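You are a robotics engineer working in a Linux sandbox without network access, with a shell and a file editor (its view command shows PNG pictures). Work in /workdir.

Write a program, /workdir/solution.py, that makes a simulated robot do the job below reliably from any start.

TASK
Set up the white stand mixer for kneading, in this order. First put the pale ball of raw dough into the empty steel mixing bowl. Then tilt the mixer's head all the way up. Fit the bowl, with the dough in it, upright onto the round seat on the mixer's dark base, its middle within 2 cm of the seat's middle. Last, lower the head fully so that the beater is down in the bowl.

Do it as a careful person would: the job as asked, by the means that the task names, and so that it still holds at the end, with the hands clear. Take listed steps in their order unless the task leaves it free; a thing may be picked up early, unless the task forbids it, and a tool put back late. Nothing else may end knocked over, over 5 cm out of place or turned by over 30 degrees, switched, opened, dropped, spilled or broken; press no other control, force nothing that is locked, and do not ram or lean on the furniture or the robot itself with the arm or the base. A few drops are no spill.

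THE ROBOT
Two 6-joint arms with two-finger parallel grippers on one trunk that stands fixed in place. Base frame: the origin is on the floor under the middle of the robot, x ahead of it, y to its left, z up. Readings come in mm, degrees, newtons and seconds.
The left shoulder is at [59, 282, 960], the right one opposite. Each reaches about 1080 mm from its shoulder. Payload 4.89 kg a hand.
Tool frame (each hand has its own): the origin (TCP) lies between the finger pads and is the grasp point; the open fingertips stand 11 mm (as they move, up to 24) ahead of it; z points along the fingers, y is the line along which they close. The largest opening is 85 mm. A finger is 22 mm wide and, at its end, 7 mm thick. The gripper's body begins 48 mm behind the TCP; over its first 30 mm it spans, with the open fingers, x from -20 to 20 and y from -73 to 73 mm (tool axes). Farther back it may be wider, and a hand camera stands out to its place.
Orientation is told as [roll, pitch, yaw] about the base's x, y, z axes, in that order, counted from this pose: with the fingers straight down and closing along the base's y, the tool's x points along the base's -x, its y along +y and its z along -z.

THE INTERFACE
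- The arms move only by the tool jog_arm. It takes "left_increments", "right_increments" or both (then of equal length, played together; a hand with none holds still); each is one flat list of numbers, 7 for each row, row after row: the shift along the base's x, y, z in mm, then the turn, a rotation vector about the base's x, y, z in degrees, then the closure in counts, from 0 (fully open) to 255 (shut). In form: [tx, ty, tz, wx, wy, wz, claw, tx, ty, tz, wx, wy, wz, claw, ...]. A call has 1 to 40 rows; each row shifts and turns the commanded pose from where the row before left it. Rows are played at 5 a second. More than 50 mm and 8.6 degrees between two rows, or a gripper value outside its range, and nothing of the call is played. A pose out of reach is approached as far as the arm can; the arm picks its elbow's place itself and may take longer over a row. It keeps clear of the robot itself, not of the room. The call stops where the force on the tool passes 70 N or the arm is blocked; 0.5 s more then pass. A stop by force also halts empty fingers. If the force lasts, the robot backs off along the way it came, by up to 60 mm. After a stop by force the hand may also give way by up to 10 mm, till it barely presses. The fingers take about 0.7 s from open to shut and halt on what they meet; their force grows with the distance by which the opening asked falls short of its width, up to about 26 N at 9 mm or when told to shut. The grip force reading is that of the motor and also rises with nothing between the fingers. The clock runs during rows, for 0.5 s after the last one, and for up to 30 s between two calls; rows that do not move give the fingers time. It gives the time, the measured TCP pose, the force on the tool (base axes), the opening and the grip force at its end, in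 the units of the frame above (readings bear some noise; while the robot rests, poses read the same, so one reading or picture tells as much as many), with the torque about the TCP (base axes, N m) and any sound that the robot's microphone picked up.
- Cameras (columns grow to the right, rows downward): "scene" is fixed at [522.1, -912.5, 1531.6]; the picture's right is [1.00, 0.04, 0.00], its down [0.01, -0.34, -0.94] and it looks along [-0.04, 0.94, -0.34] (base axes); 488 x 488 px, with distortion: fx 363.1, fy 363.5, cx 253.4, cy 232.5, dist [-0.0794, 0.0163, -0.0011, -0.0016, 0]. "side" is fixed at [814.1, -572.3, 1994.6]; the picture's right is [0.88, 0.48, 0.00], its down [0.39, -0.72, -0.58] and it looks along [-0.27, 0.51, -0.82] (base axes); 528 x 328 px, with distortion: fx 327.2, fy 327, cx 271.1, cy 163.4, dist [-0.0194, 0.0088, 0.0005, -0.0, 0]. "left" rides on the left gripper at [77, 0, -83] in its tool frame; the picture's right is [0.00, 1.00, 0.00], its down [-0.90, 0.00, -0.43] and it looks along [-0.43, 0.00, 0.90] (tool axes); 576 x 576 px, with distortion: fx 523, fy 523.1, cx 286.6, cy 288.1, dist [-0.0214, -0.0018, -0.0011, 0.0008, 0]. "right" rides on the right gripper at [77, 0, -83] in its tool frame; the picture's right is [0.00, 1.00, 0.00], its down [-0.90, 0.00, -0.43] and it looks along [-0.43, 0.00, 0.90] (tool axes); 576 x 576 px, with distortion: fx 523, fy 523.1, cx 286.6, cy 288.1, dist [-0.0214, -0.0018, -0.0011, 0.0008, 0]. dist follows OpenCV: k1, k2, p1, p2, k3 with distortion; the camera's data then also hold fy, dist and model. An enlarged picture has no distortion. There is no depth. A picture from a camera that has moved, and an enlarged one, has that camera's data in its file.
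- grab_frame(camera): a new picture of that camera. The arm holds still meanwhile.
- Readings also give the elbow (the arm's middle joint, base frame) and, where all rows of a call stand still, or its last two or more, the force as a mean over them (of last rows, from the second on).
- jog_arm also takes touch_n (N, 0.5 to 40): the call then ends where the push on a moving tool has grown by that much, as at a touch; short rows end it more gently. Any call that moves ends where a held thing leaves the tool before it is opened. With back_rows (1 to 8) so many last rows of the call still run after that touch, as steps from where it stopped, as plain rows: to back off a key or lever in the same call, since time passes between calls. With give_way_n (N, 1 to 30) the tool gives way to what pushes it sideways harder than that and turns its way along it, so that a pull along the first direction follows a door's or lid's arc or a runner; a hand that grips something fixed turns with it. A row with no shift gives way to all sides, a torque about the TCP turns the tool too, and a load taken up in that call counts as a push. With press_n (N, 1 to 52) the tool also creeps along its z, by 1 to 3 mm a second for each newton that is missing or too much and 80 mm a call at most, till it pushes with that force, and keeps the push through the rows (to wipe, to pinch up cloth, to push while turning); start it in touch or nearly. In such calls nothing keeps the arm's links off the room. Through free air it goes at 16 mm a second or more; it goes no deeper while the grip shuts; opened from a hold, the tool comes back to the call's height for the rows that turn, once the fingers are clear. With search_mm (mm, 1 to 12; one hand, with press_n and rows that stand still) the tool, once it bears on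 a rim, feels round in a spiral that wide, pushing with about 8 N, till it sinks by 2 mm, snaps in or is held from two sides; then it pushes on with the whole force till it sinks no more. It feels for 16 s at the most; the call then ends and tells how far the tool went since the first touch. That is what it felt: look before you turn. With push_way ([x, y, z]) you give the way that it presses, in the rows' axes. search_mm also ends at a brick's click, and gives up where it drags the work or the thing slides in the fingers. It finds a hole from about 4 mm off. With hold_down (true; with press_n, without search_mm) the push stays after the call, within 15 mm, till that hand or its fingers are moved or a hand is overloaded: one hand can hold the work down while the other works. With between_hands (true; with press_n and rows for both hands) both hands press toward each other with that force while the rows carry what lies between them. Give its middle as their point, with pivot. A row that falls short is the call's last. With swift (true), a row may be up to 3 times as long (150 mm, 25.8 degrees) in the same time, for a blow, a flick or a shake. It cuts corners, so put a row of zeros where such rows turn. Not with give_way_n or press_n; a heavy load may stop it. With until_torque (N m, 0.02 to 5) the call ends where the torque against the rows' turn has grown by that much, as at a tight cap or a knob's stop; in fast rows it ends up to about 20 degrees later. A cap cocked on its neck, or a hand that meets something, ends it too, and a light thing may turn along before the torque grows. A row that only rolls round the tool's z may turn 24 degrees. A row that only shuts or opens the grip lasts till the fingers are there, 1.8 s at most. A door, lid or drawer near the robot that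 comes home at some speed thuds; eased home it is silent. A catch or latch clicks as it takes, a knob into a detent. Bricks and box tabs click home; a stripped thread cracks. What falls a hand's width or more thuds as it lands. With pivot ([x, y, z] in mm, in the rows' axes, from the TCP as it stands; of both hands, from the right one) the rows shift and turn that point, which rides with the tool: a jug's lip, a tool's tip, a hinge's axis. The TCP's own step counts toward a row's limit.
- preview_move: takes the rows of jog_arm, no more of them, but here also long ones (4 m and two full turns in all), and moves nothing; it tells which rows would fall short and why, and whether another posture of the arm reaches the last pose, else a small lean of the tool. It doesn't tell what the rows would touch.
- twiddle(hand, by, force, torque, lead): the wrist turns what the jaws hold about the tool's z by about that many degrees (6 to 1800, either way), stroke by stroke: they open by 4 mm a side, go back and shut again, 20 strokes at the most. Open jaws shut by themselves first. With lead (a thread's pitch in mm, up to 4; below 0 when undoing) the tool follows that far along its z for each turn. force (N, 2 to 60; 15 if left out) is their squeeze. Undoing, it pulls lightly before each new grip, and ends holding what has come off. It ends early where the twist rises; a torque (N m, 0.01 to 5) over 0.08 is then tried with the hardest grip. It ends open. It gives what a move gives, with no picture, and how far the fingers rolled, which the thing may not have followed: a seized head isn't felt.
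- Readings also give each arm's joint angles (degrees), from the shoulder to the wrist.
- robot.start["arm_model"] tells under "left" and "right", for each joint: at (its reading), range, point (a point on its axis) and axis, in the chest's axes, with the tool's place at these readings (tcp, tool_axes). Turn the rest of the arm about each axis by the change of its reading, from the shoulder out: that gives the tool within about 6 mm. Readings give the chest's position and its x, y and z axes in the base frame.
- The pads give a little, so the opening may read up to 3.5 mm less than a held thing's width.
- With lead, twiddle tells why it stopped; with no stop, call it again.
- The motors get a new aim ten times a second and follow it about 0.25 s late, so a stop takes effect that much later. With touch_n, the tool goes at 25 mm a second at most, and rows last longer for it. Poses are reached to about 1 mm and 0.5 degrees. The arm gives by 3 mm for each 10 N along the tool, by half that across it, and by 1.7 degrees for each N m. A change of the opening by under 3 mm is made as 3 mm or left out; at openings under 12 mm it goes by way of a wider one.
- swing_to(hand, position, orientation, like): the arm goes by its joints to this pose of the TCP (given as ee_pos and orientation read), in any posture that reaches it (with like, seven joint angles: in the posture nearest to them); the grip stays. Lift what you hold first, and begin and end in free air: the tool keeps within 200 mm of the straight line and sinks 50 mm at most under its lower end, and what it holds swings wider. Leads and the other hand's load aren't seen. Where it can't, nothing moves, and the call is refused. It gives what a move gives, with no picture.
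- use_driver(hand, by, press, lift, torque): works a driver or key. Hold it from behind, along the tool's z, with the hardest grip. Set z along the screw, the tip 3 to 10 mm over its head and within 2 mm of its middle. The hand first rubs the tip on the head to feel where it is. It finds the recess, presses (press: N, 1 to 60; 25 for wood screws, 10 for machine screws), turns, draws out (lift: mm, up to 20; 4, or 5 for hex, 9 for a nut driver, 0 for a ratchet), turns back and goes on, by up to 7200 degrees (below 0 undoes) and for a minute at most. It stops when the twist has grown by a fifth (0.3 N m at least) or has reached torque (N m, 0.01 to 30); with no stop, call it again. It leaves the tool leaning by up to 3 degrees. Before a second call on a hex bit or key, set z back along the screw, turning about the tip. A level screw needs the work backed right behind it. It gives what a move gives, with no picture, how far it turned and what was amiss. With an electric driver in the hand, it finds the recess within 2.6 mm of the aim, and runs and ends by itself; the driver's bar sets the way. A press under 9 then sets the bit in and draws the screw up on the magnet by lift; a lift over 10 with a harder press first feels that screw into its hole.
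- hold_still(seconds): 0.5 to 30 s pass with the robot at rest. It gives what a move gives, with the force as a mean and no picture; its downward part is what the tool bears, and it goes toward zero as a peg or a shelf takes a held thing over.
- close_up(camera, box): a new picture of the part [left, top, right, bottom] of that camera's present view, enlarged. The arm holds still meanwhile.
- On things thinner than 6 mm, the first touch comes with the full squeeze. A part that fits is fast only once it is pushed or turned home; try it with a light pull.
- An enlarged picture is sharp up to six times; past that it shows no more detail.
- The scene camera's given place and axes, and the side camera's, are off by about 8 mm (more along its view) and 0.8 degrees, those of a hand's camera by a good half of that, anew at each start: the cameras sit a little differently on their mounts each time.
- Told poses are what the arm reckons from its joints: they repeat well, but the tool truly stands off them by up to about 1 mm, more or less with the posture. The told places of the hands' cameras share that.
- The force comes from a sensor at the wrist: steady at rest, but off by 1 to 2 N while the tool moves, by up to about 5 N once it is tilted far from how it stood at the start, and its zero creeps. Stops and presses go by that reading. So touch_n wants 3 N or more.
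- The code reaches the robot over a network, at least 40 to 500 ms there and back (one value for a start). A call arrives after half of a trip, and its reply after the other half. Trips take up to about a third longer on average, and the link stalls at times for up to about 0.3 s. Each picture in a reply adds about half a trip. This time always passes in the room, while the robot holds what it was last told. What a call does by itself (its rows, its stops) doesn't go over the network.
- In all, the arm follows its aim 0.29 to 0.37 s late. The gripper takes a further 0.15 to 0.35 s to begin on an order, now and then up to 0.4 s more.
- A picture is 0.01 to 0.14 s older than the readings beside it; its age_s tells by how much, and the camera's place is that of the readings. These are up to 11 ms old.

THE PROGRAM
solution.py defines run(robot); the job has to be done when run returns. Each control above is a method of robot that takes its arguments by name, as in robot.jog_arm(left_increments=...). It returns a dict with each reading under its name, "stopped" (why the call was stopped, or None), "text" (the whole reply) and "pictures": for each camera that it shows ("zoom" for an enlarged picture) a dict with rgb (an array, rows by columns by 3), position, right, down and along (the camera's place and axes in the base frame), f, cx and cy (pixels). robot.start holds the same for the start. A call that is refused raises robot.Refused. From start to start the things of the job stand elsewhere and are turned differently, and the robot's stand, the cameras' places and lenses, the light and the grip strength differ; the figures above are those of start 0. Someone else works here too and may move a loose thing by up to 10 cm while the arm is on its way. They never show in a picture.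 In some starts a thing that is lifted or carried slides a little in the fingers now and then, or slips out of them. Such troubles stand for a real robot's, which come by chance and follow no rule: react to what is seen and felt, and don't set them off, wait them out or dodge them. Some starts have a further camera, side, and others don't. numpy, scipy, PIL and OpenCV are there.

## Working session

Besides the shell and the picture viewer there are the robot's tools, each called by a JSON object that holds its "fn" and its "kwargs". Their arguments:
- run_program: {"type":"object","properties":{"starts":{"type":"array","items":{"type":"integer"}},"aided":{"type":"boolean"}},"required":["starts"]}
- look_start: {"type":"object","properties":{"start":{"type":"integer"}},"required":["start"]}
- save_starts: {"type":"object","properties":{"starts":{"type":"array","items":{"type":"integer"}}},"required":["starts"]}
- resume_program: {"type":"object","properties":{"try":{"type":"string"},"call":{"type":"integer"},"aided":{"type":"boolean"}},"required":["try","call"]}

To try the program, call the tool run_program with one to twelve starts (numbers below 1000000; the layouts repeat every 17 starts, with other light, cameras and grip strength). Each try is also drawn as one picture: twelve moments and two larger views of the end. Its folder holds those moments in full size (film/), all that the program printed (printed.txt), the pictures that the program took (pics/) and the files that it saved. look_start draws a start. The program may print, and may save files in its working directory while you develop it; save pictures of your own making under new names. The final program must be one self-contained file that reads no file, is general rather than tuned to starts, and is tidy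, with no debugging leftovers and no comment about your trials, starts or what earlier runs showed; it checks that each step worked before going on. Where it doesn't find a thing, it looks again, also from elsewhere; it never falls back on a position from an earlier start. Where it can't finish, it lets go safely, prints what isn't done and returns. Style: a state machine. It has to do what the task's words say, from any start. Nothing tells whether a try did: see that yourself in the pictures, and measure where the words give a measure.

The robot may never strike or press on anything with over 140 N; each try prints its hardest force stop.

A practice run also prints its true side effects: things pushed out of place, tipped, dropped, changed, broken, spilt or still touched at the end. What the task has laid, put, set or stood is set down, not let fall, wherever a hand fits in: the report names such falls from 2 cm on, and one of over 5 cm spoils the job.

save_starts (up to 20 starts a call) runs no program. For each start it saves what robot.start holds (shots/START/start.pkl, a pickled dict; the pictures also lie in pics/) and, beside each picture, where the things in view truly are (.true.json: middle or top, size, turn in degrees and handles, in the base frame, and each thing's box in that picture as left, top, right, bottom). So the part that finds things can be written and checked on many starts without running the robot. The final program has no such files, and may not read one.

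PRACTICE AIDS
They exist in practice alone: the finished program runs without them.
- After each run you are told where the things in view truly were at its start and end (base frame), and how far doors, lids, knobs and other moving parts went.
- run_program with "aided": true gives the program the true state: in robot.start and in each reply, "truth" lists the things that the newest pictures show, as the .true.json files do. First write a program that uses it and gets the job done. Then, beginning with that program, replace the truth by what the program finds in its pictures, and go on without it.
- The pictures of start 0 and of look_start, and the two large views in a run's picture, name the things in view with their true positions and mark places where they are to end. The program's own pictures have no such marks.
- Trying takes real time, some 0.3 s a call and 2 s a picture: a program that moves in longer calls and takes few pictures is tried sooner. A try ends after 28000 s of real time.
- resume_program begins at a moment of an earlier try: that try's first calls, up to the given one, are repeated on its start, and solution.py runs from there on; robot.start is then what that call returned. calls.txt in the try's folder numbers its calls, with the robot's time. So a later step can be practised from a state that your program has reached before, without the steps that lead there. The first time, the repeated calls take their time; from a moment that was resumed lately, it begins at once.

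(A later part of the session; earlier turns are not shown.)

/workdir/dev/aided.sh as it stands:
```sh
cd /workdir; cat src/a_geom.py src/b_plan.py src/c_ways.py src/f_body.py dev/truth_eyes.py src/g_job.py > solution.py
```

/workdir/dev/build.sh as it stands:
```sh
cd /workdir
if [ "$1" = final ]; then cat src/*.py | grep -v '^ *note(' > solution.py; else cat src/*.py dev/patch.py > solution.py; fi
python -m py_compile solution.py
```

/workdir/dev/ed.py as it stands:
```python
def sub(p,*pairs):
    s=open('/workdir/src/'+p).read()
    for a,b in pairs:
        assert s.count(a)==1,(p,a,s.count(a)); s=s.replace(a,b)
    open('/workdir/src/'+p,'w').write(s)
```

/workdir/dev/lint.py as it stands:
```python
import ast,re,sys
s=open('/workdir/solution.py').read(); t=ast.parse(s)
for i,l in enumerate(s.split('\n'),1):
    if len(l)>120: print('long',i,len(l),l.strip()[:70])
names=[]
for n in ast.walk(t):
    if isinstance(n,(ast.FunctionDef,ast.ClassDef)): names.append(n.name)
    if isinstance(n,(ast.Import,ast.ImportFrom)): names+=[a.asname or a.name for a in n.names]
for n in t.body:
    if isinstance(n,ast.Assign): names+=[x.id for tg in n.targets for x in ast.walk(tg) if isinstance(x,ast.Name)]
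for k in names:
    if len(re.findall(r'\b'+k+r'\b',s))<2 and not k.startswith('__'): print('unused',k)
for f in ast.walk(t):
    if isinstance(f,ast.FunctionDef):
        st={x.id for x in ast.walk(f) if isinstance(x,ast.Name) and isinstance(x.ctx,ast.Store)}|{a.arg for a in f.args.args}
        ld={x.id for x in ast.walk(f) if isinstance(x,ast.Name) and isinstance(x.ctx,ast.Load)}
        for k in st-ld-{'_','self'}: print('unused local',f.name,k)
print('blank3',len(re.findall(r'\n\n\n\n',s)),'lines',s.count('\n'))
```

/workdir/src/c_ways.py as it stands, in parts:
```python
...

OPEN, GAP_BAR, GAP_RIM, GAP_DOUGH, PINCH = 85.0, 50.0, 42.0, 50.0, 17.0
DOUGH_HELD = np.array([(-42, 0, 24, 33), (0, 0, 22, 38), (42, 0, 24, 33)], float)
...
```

```bash
cd /workdir && for d in runs/00[1-8]_*; do echo "== $d"; grep -h -i -E "pinch|squeeze" $d/solution.py | head -4; done 2>/dev/null | head -60; cat runs/002*/printed.txt | head -60
```

```text
== runs/002_start0
== runs/003_start10
== runs/004_start10
== runs/005_start10
== runs/006_start0
    """Poses for pinching the dough from above, upright ones first."""
    """A pinch on the bowl's rim, so far round from its ear, the tool leaning along the rim."""
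        """Pinch the bowl's rim, take it along the stations and set it down under the last."""
== runs/006_start8
    """Poses for pinching the dough from above, upright ones first."""
    """A pinch on the bowl's rim, so far round from its ear, the tool leaning along the rim."""
        """Pinch the bowl's rim, take it along the stations and set it down under the last."""
== runs/007_start0
    """Poses for pinching the dough from above, upright ones first."""
    """A pinch on the bowl's rim, so far round from its ear, the tool leaning along the rim."""
        """Pinch the bowl's rim, take it along the stations and set it down under the last."""
== runs/007_start1
    """Poses for pinching the dough from above, upright ones first."""
    """A pinch on the bowl's rim, so far round from its ear, the tool leaning along the rim."""
        """Pinch the bowl's rim, take it along the stations and set it down under the last."""
== runs/007_start10
    """Poses for pinching the dough from above, upright ones first."""
    """A pinch on the bowl's rim, so far round from its ear, the tool leaning along the rim."""
        """Pinch the bowl's rim, take it along the stations and set it down under the last."""
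== runs/007_start8
    """Poses for pinching the dough from above, upright ones first."""
    """A pinch on the bowl's rim, so far round from its ear, the tool leaning along the rim."""
        """Pinch the bowl's rim, take it along the stations and set it down under the last."""
== runs/008_start109
    """Poses for pinching the dough from above, upright ones first."""
    """A pinch on the bowl's rim, so far round from its ear, the tool leaning along the rim."""
        """Pinch the bowl's rim, take it along the stations and set it down under the last."""
== runs/008_start128
    """Poses for pinching the dough from above, upright ones first."""
    """A pinch on the bowl's rim, so far round from its ear, the tool leaning along the rim."""
        """Pinch the bowl's rim, take it along the stations and set it down under the last."""
== runs/008_start147
    """Poses for pinching the dough from above, upright ones first."""
    """A pinch on the bowl's rim, so far round from its ear, the tool leaning along the rim."""
        """Pinch the bowl's rim, take it along the stations and set it down under the last."""
== runs/008_start165
    """Poses for pinching the dough from above, upright ones first."""
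    """A pinch on the bowl's rim, so far round from its ear, the tool leaning along the rim."""
        """Pinch the bowl's rim, take it along the stations and set it down under the last."""
== runs/008_start183
    """Poses for pinching the dough from above, upright ones first."""
    """A pinch on the bowl's rim, so far round from its ear, the tool leaning along the rim."""
        """Pinch the bowl's rim, take it along the stations and set it down under the last."""
== runs/008_start19
    """Poses for pinching the dough from above, upright ones first."""
    """A pinch on the bowl's rim, so far round from its ear, the tool leaning along the rim."""
        """Pinch the bowl's rim, take it along the stations and set it down under the last."""
== runs/008_start201
    """Poses for pinching the dough from above, upright ones first."""
    """A pinch on the bowl's rim, so far round from its ear, the tool leaning along the rim."""
        """Pinch the bowl's rim, take it along the stations and set it down under the last."""
== runs/008_start220
    """Poses for pinching the dough from above, upright ones first."""
    """A pinch on the bowl's rim, so far round from its ear, the tool leaning along the rim."""
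        """Pinch the bowl's rim, take it along the stations and set it down under the last."""
<class 'list'> [{'name': 'ball of dough', 'centre': [680.0, -350.0, 929.0], 'corners': [[684.0, -291.0, 924.0], [618.0, -349.0, 923.0], [695.0, -406.0, 924.0], [741.0, -358.0, 924.0]], 'top_z': 958.0}, {'name': 'mixer bowl', 'top': [616.0, 219.0, 916.0], 'size': [66.0, 66.0], 'yaw': 0.0}, {'name': 'stand mixer hea
time: 3.2
left_ee_pos: [512.7, 281.9, 1229.5]
left_orientation: [0.0, 0.0, 0.0]
left_ft_force: [-0.6, -0.2, 0.3]
left_ft_torque: [0.02, -0.1, 0.01]
left_finger_gap: 85.2
left_grip_force: 0.0
left_joint angles: [0.5, -3.8, 0.0, 80.9, 77.1, 90.0, 0.5]
left_elbow: [32.1, 413.0, 1384.0]
right_ee_pos: [503.1, -328.2, 1465.0]
right_orientation: [0.1, -0.2, 0.0]
right_ft_force: [0.5, 0.7, -0.3]
right_ft_torque: [-0.09, 0.08, 0.02]
right_finger_gap: 85.2
right_grip_force: 0.1
right_joint angles: [-5.6, 23.4, 0.0, 1.1, 24.7, 89.9, -5.5]
right_elbow: [229.0, -428.9, 1350.1]
right hand out of reach, approached as far as the arm can: row 8 (row 8: joint 3 at its end (1 is at the shoulder); short by 10.0 mm and 0.0 degrees)
right joints allow a turn about the tool's z of: [180.0, -170.0]
chest position: [-0.1, -0.1, 959.8]
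chest axes: [[1.0, 0.0, -0.0001], [0.0, 1.0, 0.0], [0.0001, 0.0, 1.0]]
['stopped', 'text', 'time', 'left_ee_pos', 'left_orientation', 'left_ft_force', 'left_ft_torque', 'left_finger_gap', 'left_grip_force', 'left_joint angles', 'left_elbow', 'right_ee_pos', 'right_orientation', 'right_ft_force', 'right_ft_torque', 'right_finger_gap', 'right_grip_force', 'right_joint angles', 'right_elbow', 'right hand out of reach, approached as far as the arm can', "right joints allow a turn about the tool's z of", 'chest position', 'chest axes', 'truth', 'pictures'] []
 t 7.3 p [679.8, -350.2, 1099.5] o [0.0, 0.0, 0.0] F [0.1, 0.4, -0.5] T [-0.06, 0.0, 0.01] gap 85.2 gf 0.1 stop None 
 t 9.9 p [680.2, -350.3, 979.8] o [0.0, 0.0, 0.0] F [0.2, 0.3, -0.3] T [-0.03, 0.04, 0.01] gap 85.2 gf 0.1 stop None 
 t 11.3 p [679.9, -350.3, 974.8] o [0.0, -0.1, 0.0] F [0.1, 0.6, -0.4] T [-0.08, 0.01, 0.01] gap 85.2 gf 0.0 stop None 
 t 12.7 p [680.2, -350.4, 969.7] o [0.0, -0.1, 0.0] F [0.3, 0.2, -0.6] T [-0.02, 0.05, 0.01] gap 85.2 gf 0.1 stop None 
 t 14.0 p [680.3, -350.4, 964.9] o [0.0, -0.1, 0.0] F [0.0, 0.1, -0.6] T [-0.01, -0.01, 0.01] gap 85.2 gf 0.0 stop None 
 t 15.3 p [680.0, -350.3, 959.9] o [0.0, -0.1, 0.0] F [-0.1, 0.9, -0.4] T [-0.12, -0.02, 0.0] gap 85.2 gf 0.2 stop None 
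 t 16.7 p [680.1, -350.4, 955.1] o [0.0, -0.1, 0.0] F [0.6, 0.2, -0.1] T [-0.01, 0.08, 0.02] gap 85.2 gf 0.2 stop None 
 t 18.0 p [680.2, -350.3, 951.1] o [0.1, -0.1, 0.0] F [-0.1, 0.5, 2.5] T [-0.01, -0.02, 0.01] gap 85.2 gf 0.0 stop None 
 t 19.4 p [680.4, -350.3, 947.4] o [0.1, -0.1, 0.0] F [0.6, 0.2, 5.2] T [0.03, 0.1, 0.01] gap 85.2 gf 0.8 stop None 
 t 20.8 p [680.5, -350.3, 943.1] o [0.1, -0.2, -0.1] F [-0.3, -0.5, 7.7] T [0.11, -0.01, 0.0] gap 85.6 gf 0.1 stop None 
 t 22.2 p [680.4, -350.2, 939.7] o [0.1, -0.3, -0.1] F [-0.1, -0.2, 10.8] T [0.08, 0.01, 0.0] gap 85.6 gf 1.0 stop None 
 t 23.6 p [680.3, -350.1, 936.1] o [0.1, -0.3, -0.1] F [0.1, 0.2, 13.4] T [0.05, 0.06, 0.02] gap 85.6 gf 0.7 stop None 
40 t 26.4 p [680.5, -350.5, 937.2] o [0.1, -0.4, -0.1] F [-0.4, 0.1, 15.7] T [-0.02, -0.06, 0.0] gap 74.7 gf 9.4 stop None 
80 t 28.3 p [680.3, -350.3, 938.6] o [0.1, -0.6, -0.1] F [0.1, 0.5, 18.0] T [-0.02, -0.02, 0.0] gap 62.3 gf 11.3 stop None 
120 t 31.1 p [681.0, -350.0, 939.2] o [0.0, -0.6, -0.1] F [-0.3, 0.7, 21.2] T [-0.07, -0.03, -0.02] gap 49.6 gf 11.9 stop None 
160 t 33.0 p [680.9, -349.9, 940.6] o [-0.1, -0.5, -0.2] F [0.2, 0.4, 22.2] T [0.03, 0.05, -0.01] gap 39.1 gf 17.9 stop None 
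200 t 35.1 p [680.9, -349.8, 941.1] o [0.0, -1.0, -0.2] F [0.1, 1.0, 23.7] T [0.01, 0.04, -0.01] gap 29.1 gf 21.9 stop None 
 t 38.2 p [679.7, -350.4, 955.0] o [-0.1, 0.0, -0.2] F [0.4, 0.1, -4.0] T [-0.01, 0.06, -0.01] gap 23.2 gf 13.6 stop None 
 t 39.9 p [679.9, -350.5, 979.4] o [-0.1, 0.0, -0.2] F [-0.1, 0.1, -4.3] T [0.0, -0.01, -0.03] gap 22.3 gf 11.8 stop None 
 t 41.7 p [679.9, -350.7, 1004.8] o [-0.1, 0.0, -0.2] F [0.1, 0.4, -4.0] T [-0.05, 0.02, -0.01] gap 22.0 gf 11.1 stop None 
 t 43.4 p [679.8, -350.7, 1029.3] o [-0.1, 0.0, -0.2] F [0.4, 0.2, -4.1] T [-0.02, 0.05, -0.01] gap 21.7 gf 10.0 stop None 
 t 50.9 p [679.8, -350.7, 1029.2] o [-0.1, 0.0, -0.2] F [0.3, 0.3, -4.1] T [-0.03, 0.03, 0.0] gap 21.1 gf 9.2 stop None 
{'name': 'ball of dough', 'centre': [679.0, -352.0, 1006.0], 'corners': [[621.0, -316.0, 995.0], [607.0, -370.0, 989.0], [739.0, -387.0, 997.0], [749.0, -331.0, 999.0]], 'top_z': 1053.0}
```

```bash
cd /workdir && python - <<'E'
import sys; sys.path.insert(0,'dev')
from ed import sub
sub('c_ways.py',('85.0, 50.0, 42.0, 50.0, 17.0','85.0, 50.0, 42.0, 50.0, 12.0'))
E
sh dev/build.sh final && python dev/lint.py; grep -n 'note(' solution.py; wc -l solution.py; grep -n -E "open\(|pickle|truth" solution.py; python -c "print([(s,s%17) for s in range(123450,123467)])"; cp solution.py dev/final_v2.py
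```

```text
blank3 0 lines 1894
1894 solution.py
[(123450, 13), (123451, 14), (123452, 15), (123453, 16), (123454, 0), (123455, 1), (123456, 2), (123457, 3), (123458, 4), (123459, 5), (123460, 6), (123461, 7), (123462, 8), (123463, 9), (123464, 10), (123465, 11), (123466, 12)]
```

{"fn": "run_program", "kwargs": {"starts": [123450,123451,123452,123453,123454,123455,123456,123457,123458], "aided": false}}

```text
start 123450: the program ran to its end; ended at 464 s after 217 calls; force stops 0; side effects: none; picture: runs/020_start123450/film.png
truly, at the start (base frame, mm): ball of dough middle [680.0, -450.0, 929.0]; stand mixer head middle [925.0, -266.0, 1196.0], turned to -0.0 degrees (shut 0.0, open 50.0); mixer bowl middle [722.0, 111.0, 985.0], turned 0.0 degrees; stand mixer middle [923.0, -277.0, 1022.0], turned -11.0 degrees; kettle lid middle [819.0, 385.0, 1125.0], turned to -0.0 degrees (shut 0.0, open 82.0); kettle switch middle [721.0, 333.0, 948.0], turned to 0.0 degrees (shut 0.0, open 14.0); kettle middle [818.0, 357.0, 1024.0], turned -90.0 degrees; kettle base middle [818.0, 388.0, 921.0], turned -90.0 degrees
truly, at the end (base frame, mm): ball of dough middle [916.0, -331.0, 984.0]; mixer bowl top [910.0, -346.0, 957.0], turned -14.0 degrees; stand mixer head middle [925.0, -266.0, 1196.0], turned to 0.3 degrees (shut 0.0, open 50.0); mixer bowl middle [927.0, -351.0, 1026.0], turned -14.0 degrees; stand mixer middle [923.0, -277.0, 1022.0], turned -11.0 degrees
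truly, parts that move: stand mixer head turns from 0 (shut) to 50 (open) degrees: -0 at the start, -0 to 50 on the way, 0.3 at the end; kettle lid turns from 0 (shut) to 82 (open) degrees: -0 at the start, -0 to -0 on the way, -0 at the end; kettle switch turns from 0 (shut) to 14 (open) degrees: 0 at the start, 0 to 0 on the way, 0 at the end; stand mixer beater turns from 0 (shut) to 180 (open) degrees: 0 at the start, -49.8 to 0.1 on the way, -49.8 at the end; stand mixer speed dial turns from 0 (shut) to 120 (open) degrees: 0 at the start, 0 to 0 on the way, 0 at the end; top oven counter drawer slides from 0 (shut) to 475 (open) mm: 0 at the start, 0 to 0 on the way, 0 at the end; second oven counter drawer slides from 0 (shut) to 475 (open) mm: 0 at the start, 0 to 0 on the way, 0 at the end
Done: the dough is in the bowl, the bowl on its seat and the head down.

start 123451: the program ran to its end; ended at 482 s after 265 calls; force stops 0; side effects: none; picture: runs/020_start123451/film.png
truly, at the start (base frame, mm): ball of dough middle [680.0, -350.0, 929.0]; mixer bowl top [633.0, 223.0, 916.0], turned 0.0 degrees; stand mixer head middle [694.0, -62.0, 1196.0], turned to -0.0 degrees (shut 0.0, open 50.0); mixer bowl middle [651.0, 223.0, 985.0], turned 0.0 degrees; stand mixer middle [683.0, -62.0, 1022.0], turned -90.0 degrees; stand mixer speed dial middle [768.0, -134.0, 1198.0], turned to 0.0 degrees (shut 0.0, open 120.0); stand mixer beater middle [613.0, -62.0, 1041.0], turned to 0.0 degrees (shut 0.0, open 180.0); kettle switch middle [721.0, 433.0, 948.0], turned to 0.0 degrees (shut 0.0, open 14.0); kettle lid middle [819.0, 485.0, 1125.0], turned to -0.0 degrees (shut 0.0, open 82.0); kettle middle [818.0, 457.0, 1024.0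], turned -90.0 degrees
truly, at the end (base frame, mm): ball of dough middle [631.0, -79.0, 988.0]; mixer bowl top [618.0, -59.0, 957.0], turned -63.0 degrees; stand mixer head middle [694.0, -62.0, 1196.0], turned to 0.1 degrees (shut 0.0, open 50.0); mixer bowl middle [626.0, -76.0, 1026.0], turned -63.0 degrees; stand mixer middle [683.0, -62.0, 1022.0], turned -90.0 degrees
truly, parts that move: stand mixer head turns from 0 (shut) to 50 (open) degrees: -0 at the start, -0 to 50 on the way, 0.1 at the end; stand mixer speed dial turns from 0 (shut) to 120 (open) degrees: 0 at the start, 0 to 0 on the way, 0 at the end; stand mixer beater turns from 0 (shut) to 180 (open) degrees: 0 at the start, -35.5 to 0.1 on the way, -35.5 at the end; kettle switch turns from 0 (shut) to 14 (open) degrees: 0 at the start, 0 to 0 on the way, 0 at the end; kettle lid turns from 0 (shut) to 82 (open) degrees: -0 at the start, -0 to -0 on the way, -0 at the end; top oven counter drawer slides from 0 (shut) to 475 (open) mm: 0 at the start, 0 to 0 on the way, 0 at the end; second oven counter drawer slides from 0 (shut) to 475 (open) mm: 0 at the start, 0 to 0 on the way, 0 at the end
Done: the dough is in the bowl, the bowl on its seat and the head down.

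start 123452: the program ran to its end; ended at 360 s after 214 calls; force stops 0; side effects: none; picture: runs/020_start123452/film.png
truly, at the start (base frame, mm): ball of dough middle [730.0, -400.0, 929.0]; mixer bowl top [812.0, 83.0, 916.0], turned 0.0 degrees; stand mixer head middle [947.0, -174.0, 1196.0], turned to -0.0 degrees (shut 0.0, open 50.0); mixer bowl middle [830.0, 83.0, 985.0], turned 0.0 degrees; stand mixer middle [937.0, -174.0, 1022.0], turned -92.0 degrees; kettle switch middle [771.0, 383.0, 948.0], turned to 0.0 degrees (shut 0.0, open 14.0); kettle lid middle [869.0, 435.0, 1125.0], turned to -0.0 degrees (shut 0.0, open 82.0); kettle middle [868.0, 407.0, 1024.0], turned -90.0 degrees
truly, at the end (base frame, mm): ball of dough middle [878.0, -191.0, 988.0]; stand mixer head middle [947.0, -174.0, 1196.0], turned to 0.2 degrees (shut 0.0, open 50.0); mixer bowl middle [869.0, -189.0, 1026.0], turned -60.0 degrees; stand mixer middle [937.0, -174.0, 1022.0], turned -92.0 degrees
truly, parts that move: stand mixer head turns from 0 (shut) to 50 (open) degrees: -0 at the start, -0 to 50 on the way, 0.2 at the end; kettle switch turns from 0 (shut) to 14 (open) degrees: 0 at the start, 0 to 0 on the way, 0 at the end; kettle lid turns from 0 (shut) to 82 (open) degrees: -0 at the start, -0 to -0 on the way, -0 at the end; stand mixer beater turns from 0 (shut) to 180 (open) degrees: -0 at the start, -67.5 to 0.1 on the way, -65.9 at the end; stand mixer speed dial turns from 0 (shut) to 120 (open) degrees: 0 at the start, 0 to 0 on the way, 0 at the end; top oven counter drawer slides from 0 (shut) to 475 (open) mm: 0 at the start, 0 to 0 on the way, 0 at the end; second oven counter drawer slides from 0 (shut) to 475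 (open) mm: 0 at the start, 0 to 0 on the way, 0 at the end
Done: the dough is in the bowl, the bowl on its seat and the head down.

start 123453: the program ran to its end; ended at 448 s after 286 calls; force stops 0; side effects: none; picture: runs/020_start123453/film.png
truly, at the start (base frame, mm): ball of dough middle [680.0, -400.0, 929.0]; mixer bowl top [755.0, 153.0, 916.0], turned 0.0 degrees; stand mixer head middle [781.0, -105.0, 1196.0], turned to -0.0 degrees (shut 0.0, open 50.0); mixer bowl middle [773.0, 153.0, 985.0], turned 0.0 degrees; stand mixer middle [770.0, -104.0, 1022.0], turned -94.0 degrees; stand mixer beater middle [700.0, -99.0, 1041.0], turned to 0.0 degrees (shut 0.0, open 180.0); stand mixer speed dial middle [850.0, -182.0, 1198.0], turned to 0.0 degrees (shut 0.0, open 120.0); kettle lid middle [819.0, 435.0, 1125.0], turned to -0.0 degrees (shut 0.0, open 82.0); kettle switch middle [721.0, 383.0, 948.0], turned to 0.0 degrees (shut 0.0, open 14.0); kettle middle [818.0, 407.0, 1024.0], turned -90.0 degrees
truly, at the end (base frame, mm): ball of dough middle [708.0, -117.0, 984.0]; mixer bowl top [705.0, -106.0, 957.0], turned -74.0 degrees; stand mixer head middle [781.0, -105.0, 1196.0], turned to 0.4 degrees (shut 0.0, open 50.0); mixer bowl middle [710.0, -124.0, 1026.0], turned -74.0 degrees; stand mixer middle [770.0, -104.0, 1022.0], turned -94.0 degrees
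truly, parts that move: stand mixer head turns from 0 (shut) to 50 (open) degrees: -0 at the start, -0 to 50 on the way, 0.4 at the end; stand mixer beater turns from 0 (shut) to 180 (open) degrees: 0 at the start, -16.7 to 0.1 on the way, -16.6 at the end; stand mixer speed dial turns from 0 (shut) to 120 (open) degrees: 0 at the start, 0 to 0 on the way, 0 at the end; kettle lid turns from 0 (shut) to 82 (open) degrees: -0 at the start, -0 to -0 on the way, -0 at the end; kettle switch turns from 0 (shut) to 14 (open) degrees: 0 at the start, 0 to 0 on the way, 0 at the end; top oven counter drawer slides from 0 (shut) to 475 (open) mm: 0 at the start, 0 to 0 on the way, 0 at the end; second oven counter drawer slides from 0 (shut) to 475 (open) mm: 0 at the start, 0 to 0 on the way, 0 at the end
seat_bowl: the bowl did not come up with the fingers
Done: the dough is in the bowl, the bowl on its seat and the head down.

start 123454: the program ran to its end; ended at 331 s after 219 calls; force stops 0; side effects: none; picture: runs/020_start123454/film.png
truly, at the start (base frame, mm): ball of dough middle [680.0, -350.0, 929.0]; mixer bowl top [616.0, 219.0, 916.0], turned 0.0 degrees; stand mixer head middle [715.0, -105.0, 1196.0], turned to -0.0 degrees (shut 0.0, open 50.0); mixer bowl middle [634.0, 219.0, 985.0], turned 0.0 degrees; stand mixer middle [704.0, -106.0, 1022.0], turned -88.0 degrees; kettle switch middle [721.0, 433.0, 948.0], turned to 0.0 degrees (shut 0.0, open 14.0); kettle lid middle [819.0, 485.0, 1125.0], turned to -0.0 degrees (shut 0.0, open 82.0); kettle middle [818.0, 457.0, 1024.0], turned -90.0 degrees
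truly, at the end (base frame, mm): ball of dough middle [649.0, -120.0, 985.0]; stand mixer head middle [715.0, -105.0, 1196.0], turned to 0.3 degrees (shut 0.0, open 50.0); mixer bowl middle [648.0, -123.0, 1026.0], turned -61.0 degrees; stand mixer middle [704.0, -106.0, 1022.0], turned -88.0 degrees
truly, parts that move: stand mixer head turns from 0 (shut) to 50 (open) degrees: -0 at the start, -0 to 50 on the way, 0.3 at the end; kettle switch turns from 0 (shut) to 14 (open) degrees: 0 at the start, 0 to 0 on the way, 0 at the end; kettle lid turns from 0 (shut) to 82 (open) degrees: -0 at the start, -0 to -0 on the way, -0 at the end; stand mixer speed dial turns from 0 (shut) to 120 (open) degrees: 0 at the start, 0 to 0 on the way, 0 at the end; stand mixer beater turns from 0 (shut) to 180 (open) degrees: 0 at the start, -21.5 to 0.1 on the way, -21.5 at the end; top oven counter drawer slides from 0 (shut) to 475 (open) mm: 0 at the start, 0 to 0 on the way, 0 at the end; second oven counter drawer slides from 0 (shut) to 475 (open) mm: 0 at the start, 0 to 0 on the way, 0 at the end
Done: the dough is in the bowl, the bowl on its seat and the head down.

start 123455: the program ran to its end; ended at 462 s after 258 calls; force stops 0; side effects: none; picture: runs/020_start123455/film.png
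truly, at the start (base frame, mm): ball of dough middle [680.0, -450.0, 929.0]; stand mixer head middle [949.0, -179.0, 1196.0], turned to -0.0 degrees (shut 0.0, open 50.0); mixer bowl middle [643.0, 58.0, 985.0], turned 0.0 degrees; stand mixer middle [949.0, -190.0, 1022.0], turned -2.0 degrees; kettle lid middle [819.0, 385.0, 1125.0], turned to -0.0 degrees (shut 0.0, open 82.0); kettle switch middle [721.0, 333.0, 948.0], turned to 0.0 degrees (shut 0.0, open 14.0); kettle middle [818.0, 357.0, 1024.0], turned -90.0 degrees; kettle base middle [818.0, 388.0, 921.0], turned -90.0 degrees
truly, at the end (base frame, mm): ball of dough middle [957.0, -252.0, 985.0]; mixer bowl top [943.0, -260.0, 957.0], turned -2.0 degrees; stand mixer head middle [949.0, -179.0, 1197.0], turned to 0.4 degrees (shut 0.0, open 50.0); mixer bowl middle [961.0, -260.0, 1026.0], turned -2.0 degrees; stand mixer middle [949.0, -190.0, 1022.0], turned -2.0 degrees; stand mixer speed dial middle [1025.0, -107.0, 1198.0], turned to 0.0 degrees (shut 0.0, open 120.0); kettle lid middle [819.0, 385.0, 1125.0], turned to -0.0 degrees (shut 0.0, open 82.0)
truly, parts that move: stand mixer head turns from 0 (shut) to 50 (open) degrees: -0 at the start, -0 to 50 on the way, 0.4 at the end; kettle lid turns from 0 (shut) to 82 (open) degrees: -0 at the start, -0 to -0 on the way, -0 at the end; kettle switch turns from 0 (shut) to 14 (open) degrees: 0 at the start, 0 to 0 on the way, 0 at the end; stand mixer beater turns from 0 (shut) to 180 (open) degrees: 0 at the start, -20.6 to 0.1 on the way, -20.6 at the end; stand mixer speed dial turns from 0 (shut) to 120 (open) degrees: 0 at the start, 0 to 0 on the way, 0 at the end; top oven counter drawer slides from 0 (shut) to 475 (open) mm: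 0 at the start, 0 to 0 on the way, 0 at the end; second oven counter drawer slides from 0 (shut) to 475 (open) mm: 0 at the start, 0 to 0 on the way, 0 at the end
lower_head: the bowl has been moved off its seat
lower_head: the bowl has been moved off its seat
Done: the dough is in the bowl, the bowl on its seat and the head down.

start 123456: the program ran to its end; ended at 381 s after 218 calls; force stops 0; side effects: none; picture: runs/020_start123456/film.png
truly, at the start (base frame, mm): ball of dough middle [680.0, -350.0, 929.0]; mixer bowl top [678.0, 161.0, 916.0], turned 0.0 degrees; stand mixer head middle [913.0, -212.0, 1196.0], turned to -0.0 degrees (shut 0.0, open 50.0); mixer bowl middle [696.0, 161.0, 985.0], turned 0.0 degrees; stand mixer middle [913.0, -201.0, 1022.0], turned -180.0 degrees; stand mixer speed dial middle [841.0, -287.0, 1198.0], turned to 0.0 degrees (shut 0.0, open 120.0); kettle switch middle [721.0, 433.0, 948.0], turned to 0.0 degrees (shut 0.0, open 14.0); kettle lid middle [819.0, 485.0, 1125.0], turned to -0.0 degrees (shut 0.0, open 82.0); kettle middle [818.0, 457.0, 1024.0], turned -90.0 degrees
truly, at the end (base frame, mm): ball of dough middle [927.0, -136.0, 984.0]; mixer bowl top [913.0, -136.0, 957.0], turned 5.0 degrees; stand mixer head middle [913.0, -212.0, 1197.0], turned to 0.5 degrees (shut 0.0, open 50.0); mixer bowl middle [931.0, -134.0, 1026.0], turned 5.0 degrees; stand mixer middle [913.0, -201.0, 1022.0], turned -180.0 degrees; stand mixer speed dial middle [841.0, -287.0, 1198.0], turned to 0.0 degrees (shut 0.0, open 120.0)
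truly, parts that move: stand mixer head turns from 0 (shut) to 50 (open) degrees: -0 at the start, -0 to 50 on the way, 0.5 at the end; stand mixer speed dial turns from 0 (shut) to 120 (open) degrees: 0 at the start, 0 to 0 on the way, 0 at the end; kettle switch turns from 0 (shut) to 14 (open) degrees: 0 at the start, 0 to 0 on the way, 0 at the end; kettle lid turns from 0 (shut) to 82 (open) degrees: -0 at the start, -0 to -0 on the way, -0 at the end; stand mixer beater turns from 0 (shut) to 180 (open) degrees: 0 at the start, 0 to 28.6 on the way, 28.6 at the end; top oven counter drawer slides from 0 (shut) to 475 (open) mm: 0 at the start, 0 to 0 on the way, 0 at the end; second oven counter drawer slides from 0 (shut) to 475 (open) mm: 0 at the start, 0 to 0 on the way, 0 at the end
Done: the dough is in the bowl, the bowl on its seat and the head down.

start 123457: the program ran to its end; ended at 375 s after 220 calls; force stops 0; side effects: none; picture: runs/020_start123457/film.png
truly, at the start (base frame, mm): ball of dough middle [680.0, -400.0, 929.0]; mixer bowl top [758.0, 143.0, 916.0], turned 0.0 degrees; stand mixer head middle [940.0, -190.0, 1196.0], turned to -0.0 degrees (shut 0.0, open 50.0); mixer bowl middle [776.0, 143.0, 985.0], turned 0.0 degrees; stand mixer middle [939.0, -179.0, 1022.0], turned -175.0 degrees; kettle lid middle [819.0, 435.0, 1125.0], turned to -0.0 degrees (shut 0.0, open 82.0); stand mixer speed dial middle [875.0, -271.0, 1198.0], turned to 0.0 degrees (shut 0.0, open 120.0); kettle switch middle [721.0, 383.0, 948.0], turned to 0.0 degrees (shut 0.0, open 14.0); kettle middle [818.0, 407.0, 1024.0], turned -90.0 degrees
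truly, at the end (base frame, mm): ball of dough middle [947.0, -99.0, 983.0]; mixer bowl top [928.0, -103.0, 957.0], turned 7.0 degrees; stand mixer head middle [940.0, -191.0, 1198.0], turned to 0.9 degrees (shut 0.0, open 50.0); mixer bowl middle [946.0, -101.0, 1026.0], turned 7.0 degrees; stand mixer middle [939.0, -179.0, 1022.0], turned -175.0 degrees; stand mixer speed dial middle [875.0, -271.0, 1199.0], turned to 0.0 degrees (shut 0.0, open 120.0); kettle lid middle [819.0, 435.0, 1125.0], turned to -0.0 degrees (shut 0.0, open 82.0)
truly, parts that move: stand mixer head turns from 0 (shut) to 50 (open) degrees: -0 at the start, -0 to 50 on the way, 0.9 at the end; kettle lid turns from 0 (shut) to 82 (open) degrees: -0 at the start, -0 to -0 on the way, -0 at the end; stand mixer speed dial turns from 0 (shut) to 120 (open) degrees: 0 at the start, 0 to 0 on the way, 0 at the end; kettle switch turns from 0 (shut) to 14 (open) degrees: 0 at the start, 0 to 0 on the way, 0 at the end; stand mixer beater turns from 0 (shut) to 180 (open) degrees: 0 at the start, -12.5 to 57.1 on the way, 57 at the end; top oven counter drawer slides from 0 (shut) to 475 (open) mm: 0 at the start, 0 to 0 on the way, 0 at the end; second oven counter drawer slides from 0 (shut) to 475 (open) mm: 0 at the start, 0 to 0 on the way, 0 at the end
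Done: the dough is in the bowl, the bowl on its seat and the head down.

start 123458: the program ran to its end; ended at 423 s after 264 calls; force stops 0; side effects: none; picture: runs/020_start123458/film.png
truly, at the start (base frame, mm): ball of dough middle [680.0, -350.0, 929.0]; mixer bowl top [670.0, 195.0, 916.0], turned 0.0 degrees; stand mixer head middle [736.0, -95.0, 1196.0], turned to -0.0 degrees (shut 0.0, open 50.0); mixer bowl middle [688.0, 195.0, 985.0], turned 0.0 degrees; stand mixer middle [726.0, -92.0, 1022.0], turned -105.0 degrees; stand mixer speed dial middle [789.0, -185.0, 1198.0], turned to 0.0 degrees (shut 0.0, open 120.0); stand mixer beater middle [659.0, -74.0, 1041.0], turned to 0.0 degrees (shut 0.0, open 180.0); kettle switch middle [721.0, 433.0, 948.0], turned to 0.0 degrees (shut 0.0, open 14.0); kettle lid middle [819.0, 485.0, 1125.0], turned to -0.0 degrees (shut 0.0, open 82.0); kettle middle [818.0, 457.0, 1024.0], turned -90.0 degrees
truly, at the end (base frame, mm): ball of dough middle [677.0, -66.0, 986.0]; stand mixer head middle [737.0, -95.0, 1196.0], turned to 0.3 degrees (shut 0.0, open 50.0); mixer bowl middle [674.0, -61.0, 1026.0], turned 43.0 degrees; stand mixer middle [726.0, -92.0, 1022.0], turned -105.0 degrees
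truly, parts that move: stand mixer head turns from 0 (shut) to 50 (open) degrees: -0 at the start, -0 to 50 on the way, 0.3 at the end; stand mixer speed dial turns from 0 (shut) to 120 (open) degrees: 0 at the start, 0 to 0 on the way, 0 at the end; stand mixer beater turns from 0 (shut) to 180 (open) degrees: 0 at the start, -0.4 to 2.9 on the way, 2.9 at the end; kettle switch turns from 0 (shut) to 14 (open) degrees: 0 at the start, 0 to 0 on the way, 0 at the end; kettle lid turns from 0 (shut) to 82 (open) degrees: -0 at the start, -0 to -0 on the way, -0 at the end; top oven counter drawer slides from 0 (shut) to 475 (open) mm: 0 at the start, 0 to 0 on the way, 0 at the end; second oven counter drawer slides from 0 (shut) to 475 (open) mm: 0 at the start, 0 to 0 on the way, 0 at the end
Done: the dough is in the bowl, the bowl on its seat and the head down.
```

```bash
cd /workdir && cat > dev/meas.py <<'E'
import sys,math
def h(a): return complex(math.cos(math.radians(a)),math.sin(math.radians(a)))
for line in sys.stdin:
    if not line.strip(): continue
    s,mx,my,mt,bx,by,bt,dx,dy=map(float,line.split())
    seat=complex(mx,my)+70*h(mt-90); axis=complex(bx,by)-18.3*h(bt)
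    print(int(s),'bowl axis off seat %.1f'%abs(axis-seat),' box middle off %.1f'%abs(complex(bx,by)-seat),' dough off axis %.0f'%abs(complex(dx,dy)-axis))
E
python dev/meas.py <<'E'
123450 923 -277 -11 927 -351 -14 916 -331
123451 683 -62 -90 626 -76 -63 631 -79
123452 937 -174 -92 869 -189 -60 878 -191
123453 770 -104 -94 710 -124 -74 708 -117
123454 704 -106 -88 648 -123 -61 649 -120
123455 949 -190 -2 961 -260 -2 957 -252
123456 913 -201 -180 931 -134 5 927 -136
123457 939 -179 -175 946 -101 7 947 -99
123458 726 -92 -105 674 -61 43 677 -66
E
ls runs/020_start123455/pics | tr '\n' ' '
```

```text
123450 bowl axis off seat 0.9  box middle off 18.1  dough off axis 17
123451 bowl axis off seat 5.2  box middle off 19.1  dough off axis 23
123452 bowl axis off seat 7.4  box middle off 17.6  dough off axis 25
123453 bowl axis off seat 8.7  box middle off 26.8  dough off axis 11
123454 bowl axis off seat 5.3  box middle off 20.2  dough off axis 16
123455 bowl axis off seat 3.9  box middle off 14.4  dough off axis 16
123456 bowl axis off seat 4.6  box middle off 18.2  dough off axis 14
123457 bowl axis off seat 7.9  box middle off 15.5  dough off axis 20
123458 bowl axis off seat 2.3  box middle off 20.2  dough off axis 18
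000_left.json 000_left.png 000_right.json 000_right.png 000_scene.json 000_scene.png 000_side.json 000_side.png 003_left.json 003_left.png 007_left.json 007_left.png 010_right.json 010_right.png 014_right.json 014_right.png 021_right.json 021_right.png 035_left.json 035_left.png 051_right.json 051_right.png 055_left.json 055_left.png 059_left.json 059_left.png 062_right.json 062_right.png 070_left.json 070_left.png 071_right.json 071_right.png 132_right.json 132_right.png 136_left.json 136_left.png 139_left.json 139_left.png 143_right.json 143_right.png 150_left.json 150_left.png 151_right.json 151_right.png 164_left.json 164_left.png 182_right.json 182_right.png 185_left.json 185_left.png 192_left.json 192_left.png 193_right.json 193_right.png 198_right.json 198_right.png 201_right.json 201_right.png 205_left.json 205_left.png 208_left.json 208_left.png 215_left.json 215_left.png 216_right.json 216_right.png 221_right.json 221_right.png 225_right.json 225_right.png 228_left.json 228_left.png 231_left.json 231_left.png 238_left.json 238_left.png 239_right.json 239_right.png 294_right.json 294_right.png 298_left.json 298_left.png 
```

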